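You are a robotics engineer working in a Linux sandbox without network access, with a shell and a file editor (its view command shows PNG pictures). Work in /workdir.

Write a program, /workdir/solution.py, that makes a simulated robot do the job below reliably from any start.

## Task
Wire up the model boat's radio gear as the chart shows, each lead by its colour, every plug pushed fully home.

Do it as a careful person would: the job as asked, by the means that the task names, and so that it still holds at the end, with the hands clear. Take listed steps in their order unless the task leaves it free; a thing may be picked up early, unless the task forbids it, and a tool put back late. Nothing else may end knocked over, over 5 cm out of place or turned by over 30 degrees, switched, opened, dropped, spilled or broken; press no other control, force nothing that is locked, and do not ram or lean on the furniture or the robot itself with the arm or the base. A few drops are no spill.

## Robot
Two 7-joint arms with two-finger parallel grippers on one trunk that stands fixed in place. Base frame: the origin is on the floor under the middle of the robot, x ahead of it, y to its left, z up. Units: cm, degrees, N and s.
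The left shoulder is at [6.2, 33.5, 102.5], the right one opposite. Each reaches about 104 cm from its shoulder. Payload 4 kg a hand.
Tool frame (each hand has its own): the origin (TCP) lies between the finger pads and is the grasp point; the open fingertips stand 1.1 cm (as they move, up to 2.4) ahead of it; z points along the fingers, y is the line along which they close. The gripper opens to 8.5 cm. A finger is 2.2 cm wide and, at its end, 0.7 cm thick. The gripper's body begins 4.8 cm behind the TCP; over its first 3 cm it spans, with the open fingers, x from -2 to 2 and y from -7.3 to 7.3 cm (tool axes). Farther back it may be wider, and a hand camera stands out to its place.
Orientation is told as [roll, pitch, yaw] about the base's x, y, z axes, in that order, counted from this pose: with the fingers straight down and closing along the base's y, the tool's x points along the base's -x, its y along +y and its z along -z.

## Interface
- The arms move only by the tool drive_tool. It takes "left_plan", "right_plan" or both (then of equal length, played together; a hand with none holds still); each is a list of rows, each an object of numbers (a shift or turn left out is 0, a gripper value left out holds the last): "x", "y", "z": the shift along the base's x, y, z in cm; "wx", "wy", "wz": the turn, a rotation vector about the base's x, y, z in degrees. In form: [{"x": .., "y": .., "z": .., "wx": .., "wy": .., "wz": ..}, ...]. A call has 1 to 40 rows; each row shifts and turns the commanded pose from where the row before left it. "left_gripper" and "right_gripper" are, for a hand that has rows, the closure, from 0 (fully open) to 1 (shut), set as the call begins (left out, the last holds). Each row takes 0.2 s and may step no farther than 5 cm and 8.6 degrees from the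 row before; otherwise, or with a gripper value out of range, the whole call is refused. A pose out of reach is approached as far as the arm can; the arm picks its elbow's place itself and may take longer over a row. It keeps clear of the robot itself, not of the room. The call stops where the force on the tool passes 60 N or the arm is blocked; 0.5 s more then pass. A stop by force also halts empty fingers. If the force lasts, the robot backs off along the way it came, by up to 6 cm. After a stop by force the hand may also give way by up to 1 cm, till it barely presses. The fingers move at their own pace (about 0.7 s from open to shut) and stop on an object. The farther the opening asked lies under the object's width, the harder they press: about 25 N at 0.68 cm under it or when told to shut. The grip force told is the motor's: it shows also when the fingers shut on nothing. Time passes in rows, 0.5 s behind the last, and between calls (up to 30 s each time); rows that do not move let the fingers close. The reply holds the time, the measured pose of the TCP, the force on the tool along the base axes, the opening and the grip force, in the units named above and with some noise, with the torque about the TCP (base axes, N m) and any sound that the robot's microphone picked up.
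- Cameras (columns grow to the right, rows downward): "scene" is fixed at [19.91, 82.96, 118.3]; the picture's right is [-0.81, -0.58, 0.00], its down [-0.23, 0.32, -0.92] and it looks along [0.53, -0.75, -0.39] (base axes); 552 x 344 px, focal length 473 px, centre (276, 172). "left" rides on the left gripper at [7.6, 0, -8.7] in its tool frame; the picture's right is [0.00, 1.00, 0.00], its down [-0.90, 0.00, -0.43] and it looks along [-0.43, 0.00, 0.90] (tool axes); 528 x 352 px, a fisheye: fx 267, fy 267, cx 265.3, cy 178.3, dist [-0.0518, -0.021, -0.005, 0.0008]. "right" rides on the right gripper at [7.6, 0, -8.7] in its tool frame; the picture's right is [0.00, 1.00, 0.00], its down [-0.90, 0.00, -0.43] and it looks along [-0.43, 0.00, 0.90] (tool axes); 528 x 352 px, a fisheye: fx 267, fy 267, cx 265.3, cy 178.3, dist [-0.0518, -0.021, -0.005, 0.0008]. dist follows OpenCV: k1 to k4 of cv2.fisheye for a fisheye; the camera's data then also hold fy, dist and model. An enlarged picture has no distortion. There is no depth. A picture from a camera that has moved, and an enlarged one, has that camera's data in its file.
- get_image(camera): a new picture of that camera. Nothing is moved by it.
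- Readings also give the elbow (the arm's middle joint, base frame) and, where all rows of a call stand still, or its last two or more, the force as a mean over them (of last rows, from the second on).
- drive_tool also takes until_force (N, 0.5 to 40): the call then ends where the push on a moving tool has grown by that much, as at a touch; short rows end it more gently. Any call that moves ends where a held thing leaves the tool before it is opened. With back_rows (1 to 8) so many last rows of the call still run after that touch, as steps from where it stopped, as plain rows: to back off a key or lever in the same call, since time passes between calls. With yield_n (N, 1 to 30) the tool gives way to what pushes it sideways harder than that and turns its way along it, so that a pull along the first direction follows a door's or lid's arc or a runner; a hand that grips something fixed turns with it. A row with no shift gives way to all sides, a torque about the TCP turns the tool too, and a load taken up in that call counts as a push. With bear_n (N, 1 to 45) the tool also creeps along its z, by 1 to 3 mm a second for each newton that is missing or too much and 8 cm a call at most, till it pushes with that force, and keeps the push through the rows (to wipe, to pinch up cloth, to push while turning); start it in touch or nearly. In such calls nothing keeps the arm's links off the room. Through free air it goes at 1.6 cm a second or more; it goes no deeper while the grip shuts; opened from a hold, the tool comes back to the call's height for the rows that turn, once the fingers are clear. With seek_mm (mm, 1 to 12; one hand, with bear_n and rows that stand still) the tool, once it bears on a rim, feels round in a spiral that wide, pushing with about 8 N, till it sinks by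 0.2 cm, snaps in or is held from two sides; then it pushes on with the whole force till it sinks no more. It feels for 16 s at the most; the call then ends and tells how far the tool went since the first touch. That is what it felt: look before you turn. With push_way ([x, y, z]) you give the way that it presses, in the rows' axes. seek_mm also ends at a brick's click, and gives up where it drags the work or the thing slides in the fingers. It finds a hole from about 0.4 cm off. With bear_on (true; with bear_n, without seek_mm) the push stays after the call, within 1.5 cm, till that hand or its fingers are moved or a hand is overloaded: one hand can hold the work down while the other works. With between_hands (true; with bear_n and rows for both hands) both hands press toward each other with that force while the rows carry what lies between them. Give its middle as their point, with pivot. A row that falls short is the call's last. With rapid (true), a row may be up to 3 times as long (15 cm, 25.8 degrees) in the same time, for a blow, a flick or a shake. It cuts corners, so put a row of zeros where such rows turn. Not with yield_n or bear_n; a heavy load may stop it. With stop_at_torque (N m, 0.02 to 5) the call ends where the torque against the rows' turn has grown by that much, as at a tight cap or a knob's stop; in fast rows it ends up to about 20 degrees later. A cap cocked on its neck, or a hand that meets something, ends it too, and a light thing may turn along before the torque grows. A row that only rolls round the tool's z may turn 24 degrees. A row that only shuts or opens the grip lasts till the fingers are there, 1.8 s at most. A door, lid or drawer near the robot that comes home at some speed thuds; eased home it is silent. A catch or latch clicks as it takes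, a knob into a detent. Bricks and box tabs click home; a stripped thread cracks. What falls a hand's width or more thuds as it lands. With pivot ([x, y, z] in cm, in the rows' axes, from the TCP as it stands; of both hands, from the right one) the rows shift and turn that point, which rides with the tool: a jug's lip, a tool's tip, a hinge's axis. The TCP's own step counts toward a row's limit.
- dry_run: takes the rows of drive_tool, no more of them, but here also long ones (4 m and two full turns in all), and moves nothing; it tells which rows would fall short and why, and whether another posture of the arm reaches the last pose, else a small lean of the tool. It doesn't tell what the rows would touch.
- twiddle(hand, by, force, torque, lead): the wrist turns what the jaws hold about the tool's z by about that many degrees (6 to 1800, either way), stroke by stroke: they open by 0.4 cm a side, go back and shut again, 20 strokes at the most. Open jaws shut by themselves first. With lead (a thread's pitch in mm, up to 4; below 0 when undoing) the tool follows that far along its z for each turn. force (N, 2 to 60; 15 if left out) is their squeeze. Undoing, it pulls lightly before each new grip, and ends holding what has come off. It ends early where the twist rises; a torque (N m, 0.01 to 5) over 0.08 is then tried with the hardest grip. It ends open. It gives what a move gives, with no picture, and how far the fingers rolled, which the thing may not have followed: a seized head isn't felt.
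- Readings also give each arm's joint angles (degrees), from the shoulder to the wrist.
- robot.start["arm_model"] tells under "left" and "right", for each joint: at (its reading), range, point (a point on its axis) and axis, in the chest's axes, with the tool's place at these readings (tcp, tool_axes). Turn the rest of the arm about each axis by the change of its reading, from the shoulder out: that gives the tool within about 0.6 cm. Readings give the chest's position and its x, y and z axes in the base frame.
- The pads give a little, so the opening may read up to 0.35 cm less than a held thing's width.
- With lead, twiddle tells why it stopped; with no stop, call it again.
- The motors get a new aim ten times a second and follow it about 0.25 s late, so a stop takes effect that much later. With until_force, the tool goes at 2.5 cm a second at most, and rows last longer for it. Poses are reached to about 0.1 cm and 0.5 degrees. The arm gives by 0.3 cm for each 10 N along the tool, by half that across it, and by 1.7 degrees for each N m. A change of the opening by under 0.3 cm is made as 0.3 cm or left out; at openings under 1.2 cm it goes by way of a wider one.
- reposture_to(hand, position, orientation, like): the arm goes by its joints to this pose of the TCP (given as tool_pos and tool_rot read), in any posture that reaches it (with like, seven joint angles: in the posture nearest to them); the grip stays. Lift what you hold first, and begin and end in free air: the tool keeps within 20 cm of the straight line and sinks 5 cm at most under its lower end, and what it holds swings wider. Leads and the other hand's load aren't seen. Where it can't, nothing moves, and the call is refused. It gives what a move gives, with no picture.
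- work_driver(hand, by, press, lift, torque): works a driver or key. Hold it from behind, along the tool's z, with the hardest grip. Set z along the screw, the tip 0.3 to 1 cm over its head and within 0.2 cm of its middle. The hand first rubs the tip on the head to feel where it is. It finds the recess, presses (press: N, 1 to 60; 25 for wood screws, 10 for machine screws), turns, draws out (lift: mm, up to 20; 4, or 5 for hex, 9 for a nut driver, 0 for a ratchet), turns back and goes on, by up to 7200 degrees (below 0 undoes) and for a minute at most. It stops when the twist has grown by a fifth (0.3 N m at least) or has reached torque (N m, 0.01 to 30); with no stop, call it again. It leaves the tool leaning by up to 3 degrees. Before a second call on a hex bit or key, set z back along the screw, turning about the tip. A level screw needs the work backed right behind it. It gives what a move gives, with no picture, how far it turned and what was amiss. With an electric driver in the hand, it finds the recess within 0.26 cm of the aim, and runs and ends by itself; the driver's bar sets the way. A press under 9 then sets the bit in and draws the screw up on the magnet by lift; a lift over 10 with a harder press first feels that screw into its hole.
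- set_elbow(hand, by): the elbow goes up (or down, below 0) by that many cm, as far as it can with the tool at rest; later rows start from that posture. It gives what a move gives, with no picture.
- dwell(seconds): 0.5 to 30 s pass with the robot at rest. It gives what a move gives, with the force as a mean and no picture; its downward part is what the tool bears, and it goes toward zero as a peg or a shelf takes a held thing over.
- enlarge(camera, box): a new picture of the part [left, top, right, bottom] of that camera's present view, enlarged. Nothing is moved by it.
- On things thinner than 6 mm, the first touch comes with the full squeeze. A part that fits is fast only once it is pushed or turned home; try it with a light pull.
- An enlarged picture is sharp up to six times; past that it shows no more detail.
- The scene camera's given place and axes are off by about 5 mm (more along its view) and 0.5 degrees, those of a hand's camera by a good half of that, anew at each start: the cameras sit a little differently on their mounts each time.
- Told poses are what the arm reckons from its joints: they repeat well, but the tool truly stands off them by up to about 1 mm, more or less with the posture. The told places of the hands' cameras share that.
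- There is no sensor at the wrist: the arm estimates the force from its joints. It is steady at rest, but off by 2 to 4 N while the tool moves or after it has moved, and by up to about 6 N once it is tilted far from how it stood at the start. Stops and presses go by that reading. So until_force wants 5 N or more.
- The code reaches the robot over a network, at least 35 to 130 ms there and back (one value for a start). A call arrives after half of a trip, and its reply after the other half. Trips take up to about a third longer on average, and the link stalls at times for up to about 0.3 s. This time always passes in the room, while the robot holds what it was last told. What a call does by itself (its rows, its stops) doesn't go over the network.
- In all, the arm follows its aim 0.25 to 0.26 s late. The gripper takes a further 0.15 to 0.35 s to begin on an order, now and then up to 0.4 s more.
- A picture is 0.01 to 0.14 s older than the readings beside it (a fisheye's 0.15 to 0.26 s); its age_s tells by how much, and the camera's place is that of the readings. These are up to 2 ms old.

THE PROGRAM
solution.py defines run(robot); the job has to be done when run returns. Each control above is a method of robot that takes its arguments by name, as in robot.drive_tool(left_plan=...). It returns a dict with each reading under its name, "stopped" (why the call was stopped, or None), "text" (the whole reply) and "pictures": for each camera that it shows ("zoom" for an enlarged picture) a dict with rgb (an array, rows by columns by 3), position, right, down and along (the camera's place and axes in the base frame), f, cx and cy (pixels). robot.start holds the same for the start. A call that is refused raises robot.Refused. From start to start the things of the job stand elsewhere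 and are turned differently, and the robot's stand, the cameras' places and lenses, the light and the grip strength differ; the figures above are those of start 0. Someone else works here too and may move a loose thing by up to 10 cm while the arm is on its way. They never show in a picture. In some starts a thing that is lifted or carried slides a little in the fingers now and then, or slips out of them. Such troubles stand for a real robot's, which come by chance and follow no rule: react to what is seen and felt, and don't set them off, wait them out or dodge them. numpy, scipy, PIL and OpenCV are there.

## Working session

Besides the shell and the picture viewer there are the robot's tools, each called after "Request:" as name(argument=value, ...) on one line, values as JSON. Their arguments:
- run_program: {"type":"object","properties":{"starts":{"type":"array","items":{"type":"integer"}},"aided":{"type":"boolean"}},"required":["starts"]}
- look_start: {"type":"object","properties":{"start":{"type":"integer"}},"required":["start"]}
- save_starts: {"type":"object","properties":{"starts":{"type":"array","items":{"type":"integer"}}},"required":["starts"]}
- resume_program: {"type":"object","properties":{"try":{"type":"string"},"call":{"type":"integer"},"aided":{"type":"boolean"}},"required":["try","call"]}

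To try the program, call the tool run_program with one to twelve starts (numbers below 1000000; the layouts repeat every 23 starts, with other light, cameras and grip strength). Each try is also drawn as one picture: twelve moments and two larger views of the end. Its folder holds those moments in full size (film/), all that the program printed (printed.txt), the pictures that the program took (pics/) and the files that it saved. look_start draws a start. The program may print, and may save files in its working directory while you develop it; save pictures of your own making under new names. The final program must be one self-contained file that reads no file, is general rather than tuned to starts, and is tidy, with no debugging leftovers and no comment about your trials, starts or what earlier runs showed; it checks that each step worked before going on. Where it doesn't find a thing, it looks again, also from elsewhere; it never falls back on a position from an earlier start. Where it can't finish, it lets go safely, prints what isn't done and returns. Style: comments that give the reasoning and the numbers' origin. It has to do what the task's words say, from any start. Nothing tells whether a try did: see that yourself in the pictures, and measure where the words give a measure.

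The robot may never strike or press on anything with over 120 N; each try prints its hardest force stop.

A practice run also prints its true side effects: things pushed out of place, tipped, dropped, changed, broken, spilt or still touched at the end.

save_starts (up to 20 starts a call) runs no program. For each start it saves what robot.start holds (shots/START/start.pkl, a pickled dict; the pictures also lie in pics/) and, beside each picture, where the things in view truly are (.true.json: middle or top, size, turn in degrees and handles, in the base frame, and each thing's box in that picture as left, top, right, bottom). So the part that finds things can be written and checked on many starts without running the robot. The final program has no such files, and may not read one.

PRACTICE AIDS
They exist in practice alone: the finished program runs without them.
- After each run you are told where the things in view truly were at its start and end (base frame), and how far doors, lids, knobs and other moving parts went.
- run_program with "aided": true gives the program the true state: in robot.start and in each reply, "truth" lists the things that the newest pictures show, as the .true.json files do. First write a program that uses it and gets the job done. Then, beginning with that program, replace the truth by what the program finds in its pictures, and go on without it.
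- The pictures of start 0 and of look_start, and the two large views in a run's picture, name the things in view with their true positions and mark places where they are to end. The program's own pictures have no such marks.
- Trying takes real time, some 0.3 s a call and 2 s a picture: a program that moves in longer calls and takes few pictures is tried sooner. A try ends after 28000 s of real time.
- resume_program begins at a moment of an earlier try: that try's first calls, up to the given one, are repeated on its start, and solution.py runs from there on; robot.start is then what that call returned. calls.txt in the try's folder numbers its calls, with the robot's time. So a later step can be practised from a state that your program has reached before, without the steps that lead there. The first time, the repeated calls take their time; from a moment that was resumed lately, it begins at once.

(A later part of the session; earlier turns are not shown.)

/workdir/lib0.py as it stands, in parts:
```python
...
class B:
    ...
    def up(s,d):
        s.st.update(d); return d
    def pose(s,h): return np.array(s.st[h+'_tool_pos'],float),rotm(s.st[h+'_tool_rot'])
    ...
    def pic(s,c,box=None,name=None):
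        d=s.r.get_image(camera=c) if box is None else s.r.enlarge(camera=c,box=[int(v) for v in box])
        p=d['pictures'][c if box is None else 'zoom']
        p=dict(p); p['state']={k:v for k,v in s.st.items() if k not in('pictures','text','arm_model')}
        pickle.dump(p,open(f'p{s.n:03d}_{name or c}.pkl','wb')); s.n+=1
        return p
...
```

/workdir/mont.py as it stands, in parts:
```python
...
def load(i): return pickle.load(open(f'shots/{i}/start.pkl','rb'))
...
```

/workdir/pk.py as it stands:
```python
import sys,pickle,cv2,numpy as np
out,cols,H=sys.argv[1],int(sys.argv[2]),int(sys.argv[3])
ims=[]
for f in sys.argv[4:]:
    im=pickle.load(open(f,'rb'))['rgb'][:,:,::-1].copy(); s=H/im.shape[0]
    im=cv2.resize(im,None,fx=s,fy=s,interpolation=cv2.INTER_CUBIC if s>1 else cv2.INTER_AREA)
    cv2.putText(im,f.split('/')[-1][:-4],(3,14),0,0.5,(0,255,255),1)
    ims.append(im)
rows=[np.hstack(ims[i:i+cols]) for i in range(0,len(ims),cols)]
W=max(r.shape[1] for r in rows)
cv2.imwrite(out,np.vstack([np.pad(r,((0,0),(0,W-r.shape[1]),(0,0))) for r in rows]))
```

Request:
resume_program(try="runs/005_start0", call=16, aided=true)

```text
start 0: the program ran to its end; ended at 44 s after 22 calls; force stops 0; side effects: none; picture: runs/007_start0/film.png
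truly, at the start (base frame, cm): red lead middle [84.5, 35.9, 74.2]; red plug middle [75.3, 37.2, 74.6], turned -81.0 degrees; red plug middle [76.2, 31.7, 74.6], turned -81.0 degrees; orange lead middle [81.6, 45.1, 74.2]; orange plug middle [72.5, 47.4, 74.6], turned -87.0 degrees; orange plug middle [72.8, 41.8, 74.6], turned -87.0 degrees; blue lead middle [85.1, 23.4, 74.2]; blue plug middle [76.0, 26.9, 74.6], turned -75.0 degrees; blue plug middle [77.4, 21.6, 74.6], turned -75.0 degrees; yellow lead middle [87.5, -5.6, 74.2]; yellow plug middle [79.5, -2.0, 74.6], turned -63.0 degrees; yellow plug middle [82.0, -6.9, 74.6], turned -63.0 degrees; green lead middle [82.8, -16.4, 74.2]; green plug middle [73.2, -16.1, 74.6], turned -75.0 degrees; green plug middle [74.7, -21.4, 74.6], turned -75.0 degrees; white lead middle [84.9, 12.0, 74.2]
truly, at the end (base frame, cm): red lead middle [67.7, 40.2, 78.2]; red plug middle [60.8, 37.8, 79.1], turned -89.0 degrees; red plug middle [74.3, 30.6, 74.7], turned 21.0 degrees; orange lead middle [81.6, 45.1, 74.2]; orange plug middle [72.5, 47.4, 74.6], turned -87.0 degrees; orange plug middle [72.8, 41.8, 74.7], turned -87.0 degrees; blue lead middle [85.1, 23.4, 74.2]; blue plug middle [76.0, 26.9, 74.7], turned -75.0 degrees; blue plug middle [77.4, 21.6, 74.6], turned -75.0 degrees; yellow lead middle [87.5, -5.6, 74.2]; yellow plug middle [79.5, -2.0, 74.6], turned -63.0 degrees; yellow plug middle [82.0, -6.9, 74.6], turned -63.0 degrees; green lead middle [82.8, -16.4, 74.2]; green plug middle [73.2, -16.1, 74.6], turned -75.0 degrees; green plug middle [74.7, -21.4, 74.6], turned -75.0 degrees; white lead middle [84.9, 12.0, 74.2]
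left go [59.02 37.78 81.3 ] -> [59.07, 37.74, 81.29] [0.4, 85.1, -179.7] F [-2.2, 0.8, -0.4] gap 1.29 24.8 None J [-28.4, 83.8, -16.6, 135.4, 26.1, -113.4, 31.4] t 26.7
[58.93, 37.79, 80.14] [0.7, 85.7, -179.3] [-5.2, 0.4, 14.3] [-0.13, 0.36, 0.28] None [] [[60.8, 37.8, 79.6], [74.4, 30.6, 74.7]]
[58.92, 37.79, 80.08] [0.4, 86.0, -179.6] [-5.5, 0.2, 18.0] [-0.17, 0.36, 0.25] None [] [[60.8, 37.8, 79.5], [74.4, 30.6, 74.7]]
[58.95, 37.78, 79.65] [0.2, 85.8, -179.8] [-6.2, -0.4, 13.2] [-0.02, 0.03, 0.48] None ['heard: snap'] [[60.8, 37.8, 79.1], [74.3, 30.6, 74.7]]
[58.95, 37.78, 79.64] [0.1, 86.0, -179.8] [-7.6, -0.7, 17.0] [-0.03, 0.01, 0.47] None [] [[60.8, 37.8, 79.1], [74.3, 30.6, 74.7]]
[58.95, 37.79, 79.62] [1.0, 86.4, -179.0] [-8.7, -0.5, 21.6] [-0.07, -0.07, 0.39] None [] [[60.8, 37.8, 79.1], [74.3, 30.6, 74.7]]
[58.96, 37.79, 79.58] [1.2, 86.8, -178.8] [-9.2, -0.4, 24.3] [-0.1, -0.22, 0.44] None [] [[60.8, 37.8, 79.1], [74.3, 30.6, 74.7]]
[59.0, 37.8, 79.55] [2.4, 87.0, -177.6] [-9.6, -0.5, 27.4] [-0.15, -0.26, 0.44] None [] [[60.8, 37.8, 79.1], [74.3, 30.6, 74.7]]
[59.06, 37.79, 79.41] [3.9, 87.3, -176.2] [-8.9, -1.4, 28.8] [-0.13, -0.45, 0.4] None [] [[60.9, 37.8, 79.1], [74.3, 30.6, 74.7]]
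[59.12, 37.79, 79.15] [3.3, 87.4, -176.8] [-7.5, 0.0, 29.4] [-0.19, -0.4, 0.25] None [] [[60.9, 37.8, 79.1], [74.3, 30.6, 74.7]]
left grip 2.24 0.1 [-1.4, 0.2, 0.9] None
left go [54.11 37.8  80.64] -> [54.05, 37.73, 79.04] [-4.3, 82.6, 175.9] F [1.5, -1.3, 1.7] gap 2.24 0.1 None J [-50.0, 100.3, -31.2, 140.2, 41.4, -104.2, 63.9] t 43.6
```

```bash
cd /workdir; R=runs/007_start0; python3 pk.py v/a.png 4 400 $R/p0*
```

```text
(no output)
```

View /workdir/v/a.png

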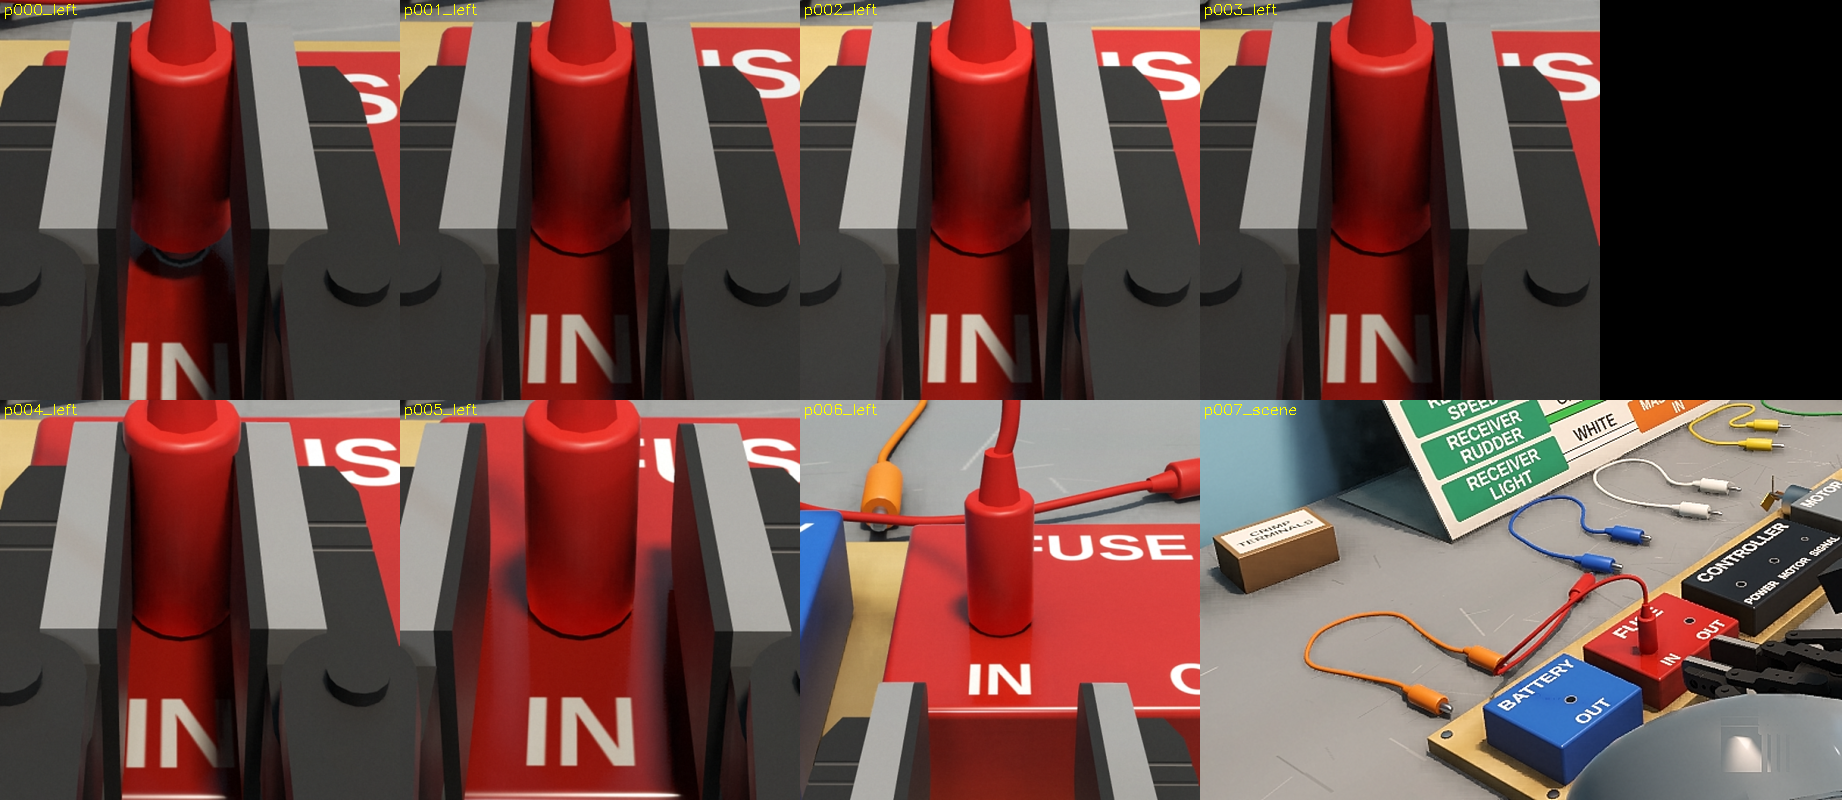

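```bash
cd /workdir; python3 - <<'E'
import pickle,numpy as np
for i in range(23):
    d=pickle.load(open(f'shots/{i}/start.pkl','rb'))
    print(i,d['left_joint angles'],d['right_joint angles'],d['arm_model']['left']['point'][1],d['arm_model']['right']['point'][1],d['arm_model']['right']['axis'][6],[round(d['pictures'][c]['f']) for c in ('left','right','scene')])
E
cat > e5.py <<'E'
def run(robot):
    import time
    t0=time.time()
    b=B(robot)
    np.set_printoptions(precision=2,suppress=True)
    def both(pl,pr,wl=(0,0,0),wr=(0,0,0)):
        dl=np.r_[np.array(pl)-b.pose('left')[0],wl]; dr=np.r_[np.array(pr)-b.pose('right')[0],wr]
        n=int(np.ceil(max(1,np.linalg.norm(dl[:3])/4,np.linalg.norm(dr[:3])/4,np.linalg.norm(dl[3:])/8,np.linalg.norm(dr[3:])/8)))
        K=['x','y','z','wx','wy','wz']
        d=b.up(robot.drive_tool(left_plan=[dict(zip(K,map(float,dl/n)))]*n,right_plan=[dict(zip(K,map(float,dr/n)))]*n))
        print(d['clock'],d['stopped'],d['left_tool_pos'],d['left_joint angles'],d['right_tool_pos'],d['right_joint angles'],round(time.time()-t0,1))
    def pics():
        for h in('left','right'):
            b.pic(h); b.pic(h,[135,10,395,270])
    b.pic('scene')
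    both([60,36,96],[60,-28,96]); pics()
    j=b.st['left_joint angles'][6]; k=b.st['right_joint angles'][6]
    both([60,36,96],[60,-28,96],(0,0,180*np.sign(j)),(0,0,-180*np.sign(k)))
    both([62,36,94],[62,-28,94],(0,-32,0),(0,-32,0)); pics()
    both([62,16,94],[62,-48,94]); b.pic('left'); b.pic('left',[135,10,395,270])
    both([62,50,94],[62,-8,94]); b.pic('right'); b.pic('right',[135,10,395,270]); b.pic('right',[0,0,528,352]); b.pic('right',[20,60,260,260])
    print(time.time()-t0)
E
cat lib0.py e5.py > solution.py
```

```text
0 [19.1, 21.4, 42.3, 81.8, -14.4, 82.3, -156.9] [34.8, 15.4, -9.7, 80.6, 2.6, 84.2, 135.6] [6.18, 33.51, 0.0] [6.31, -33.44, 0.0] [-0.0002, 0.0, 1.0] [267, 267, 473]
1 [129.9, -30.4, 78.8, 92.3, 29.8, 93.6, 129.2] [-9.8, 18.1, -45.4, 88.1, 13.0, 79.2, 143.5] [6.41, 32.66, 0.0] [5.91, -33.53, 0.0] [-0.0007, -0.0009, 1.0] [267, 267, 473]
2 [-7.3, 22.8, -32.7, 78.6, 12.2, 82.1, 155.0] [-25.6, 30.7, -56.2, 80.8, 25.4, 81.8, 149.7] [5.93, 33.53, 0.0] [5.77, -33.48, 0.0] [0.0, -0.0003, 1.0] [267, 267, 429]
3 [-25.3, 40.2, -73.5, 85.1, 38.6, 83.3, 131.2] [4.2, 21.8, -36.6, 81.0, 13.0, 81.4, 139.3] [5.77, 33.49, 0.0] [6.04, -33.54, 0.0] [0.0002, 0.0002, 1.0] [267, 267, 473]
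4 [31.7, 26.9, 55.2, 79.0, -21.9, 85.3, -157.7] [15.9, 21.3, -22.7, 75.3, 8.1, 84.9, 142.0] [6.28, 33.46, 0.0] [6.15, -33.52, 0.0] [0.0, -0.0002, 1.0] [267, 267, 464]
5 [-8.7, 24.1, -34.5, 82.9, 13.7, 77.2, 153.6] [-17.7, 31.7, -54.7, 83.6, 26.0, 78.1, 141.6] [5.92, 33.53, 0.0] [5.84, -33.51, 0.0] [-0.0001, 0.0003, 1.0] [267, 267, 380]
6 [-6.0, 27.8, -37.8, 79.1, 16.9, 78.7, 148.2] [-28.5, 31.0, -68.6, 79.2, 28.7, 88.7, 142.2] [5.94, 33.53, 0.0] [5.74, -33.47, 0.0] [-0.0009, 0.0001, 1.0] [267, 267, 473]
7 [42.9, 20.0, 67.2, 82.5, -18.4, 89.4, -156.6] [6.6, 19.7, -31.8, 77.9, 10.3, 85.1, 142.3] [6.37, 33.39, 0.0] [6.06, -33.53, 0.0] [-0.0017, -0.0002, 1.0] [267, 267, 473]
8 [23.0, 24.7, 40.1, 88.2, -16.4, 73.1, -160.6] [-0.6, 32.3, -39.9, 72.8, 20.1, 81.8, 142.4] [6.21, 33.49, 0.0] [5.99, -33.54, 0.0] [-0.0004, -0.0026, 1.0] [267, 267, 451]
9 [-13.2, 24.9, -39.4, 85.6, 15.9, 75.4, 152.3] [-2.9, 31.1, -40.6, 74.4, 19.7, 81.4, 143.7] [5.88, 33.52, 0.0] [5.97, -33.54, 0.0] [-0.0009, -0.0031, 1.0] [267, 267, 473]
10 [-32.5, 19.6, -54.2, 83.5, 15.9, 84.8, 158.5] [7.3, 34.1, -31.1, 73.0, 17.2, 77.4, 142.3] [5.71, 33.45, 0.0] [6.07, -33.53, 0.0] [-0.0005, -0.0009, 1.0] [267, 267, 430]
11 [5.3, 16.1, -26.0, 86.7, 7.1, 78.9, 148.2] [-30.2, 34.0, -66.6, 90.8, 31.8, 76.3, 139.2] [6.05, 33.53, 0.0] [5.73, -33.47, 0.0] [-0.0025, -0.0023, 1.0] [267, 267, 469]
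12 [-36.5, 32.3, -70.2, 93.0, 31.0, 77.0, 142.0] [-25.5, 5.6, 13.9, 98.2, -1.4, 76.4, -140.2] [5.68, 33.43, 0.0] [5.77, -33.49, 0.0] [-0.0013, 0.0002, 1.0] [267, 267, 473]
13 [1.7, 9.8, -21.9, 87.2, 3.6, 83.7, 156.3] [-23.1, 23.8, 23.8, 78.9, -9.6, 79.4, -133.0] [6.02, 33.54, 0.0] [5.79, -33.49, 0.0] [0.0002, -0.001, 1.0] [267, 267, 460]
14 [-7.2, 16.5, -22.2, 81.4, 6.2, 83.4, 165.1] [-18.6, 23.8, 24.4, 78.5, -9.8, 79.7, -137.1] [5.93, 33.53, 0.0] [5.83, -33.51, 0.0] [-0.0002, 0.0005, 1.0] [267, 267, 463]
15 [-44.6, 39.3, -93.5, 85.1, 39.5, 95.9, 135.0] [4.5, 18.6, -32.4, 79.3, 9.9, 84.8, 143.4] [5.62, 33.38, 0.0] [6.04, -33.54, 0.0] [-0.0024, -0.0004, 1.0] [267, 267, 473]
16 [-45.8, 27.1, -75.5, 88.4, 26.3, 84.8, 149.4] [-18.6, 31.7, -55.6, 83.7, 26.3, 78.4, 141.6] [5.61, 33.37, 0.0] [5.83, -33.51, 0.0] [-0.0001, 0.0003, 1.0] [267, 267, 468]
17 [-19.6, 17.9, -37.4, 85.4, 10.9, 80.2, 161.7] [38.1, 18.3, -6.3, 90.2, 2.1, 71.6, 135.3] [5.82, 33.51, 0.0] [6.33, -33.42, 0.0] [-0.0003, -0.0005, 1.0] [267, 267, 466]
18 [-41.5, 26.2, -70.6, 87.9, 24.8, 83.4, 149.9] [-9.7, 24.7, 33.4, 78.3, -13.5, 80.9, -137.2] [5.64, 33.4, 0.0] [5.91, -33.53, 0.0] [-0.0001, 0.0004, 1.0] [267, 267, 473]
19 [39.1, 32.1, 66.3, 88.2, -29.6, 79.3, -150.3] [4.6, 34.6, -35.2, 73.7, 19.5, 77.5, 141.0] [6.34, 33.42, 0.0] [6.04, -33.54, 0.0] [0.0007, -0.0014, 1.0] [267, 267, 473]
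20 [-33.6, 26.1, -63.4, 86.3, 23.4, 82.0, 149.4] [-4.8, 31.9, -41.3, 79.4, 21.0, 76.3, 142.8] [5.7, 33.45, 0.0] [5.95, -33.54, 0.0] [-0.0004, -0.0017, 1.0] [267, 267, 466]
21 [23.8, 22.8, 45.6, 90.9, -16.8, 73.4, -155.5] [7.8, 33.6, -30.5, 71.6, 16.6, 79.0, 142.9] [6.22, 33.49, 0.0] [6.07, -33.53, 0.0] [-0.0004, -0.0006, 1.0] [267, 267, 473]
22 [-8.2, 19.0, -26.5, 84.6, 8.6, 78.5, 161.5] [-6.1, 30.9, -41.7, 79.8, 20.7, 76.9, 143.7] [5.92, 33.53, 0.0] [5.94, -33.53, 0.0] [-0.0034, 0.0011, 1.0] [267, 267, 473]
```

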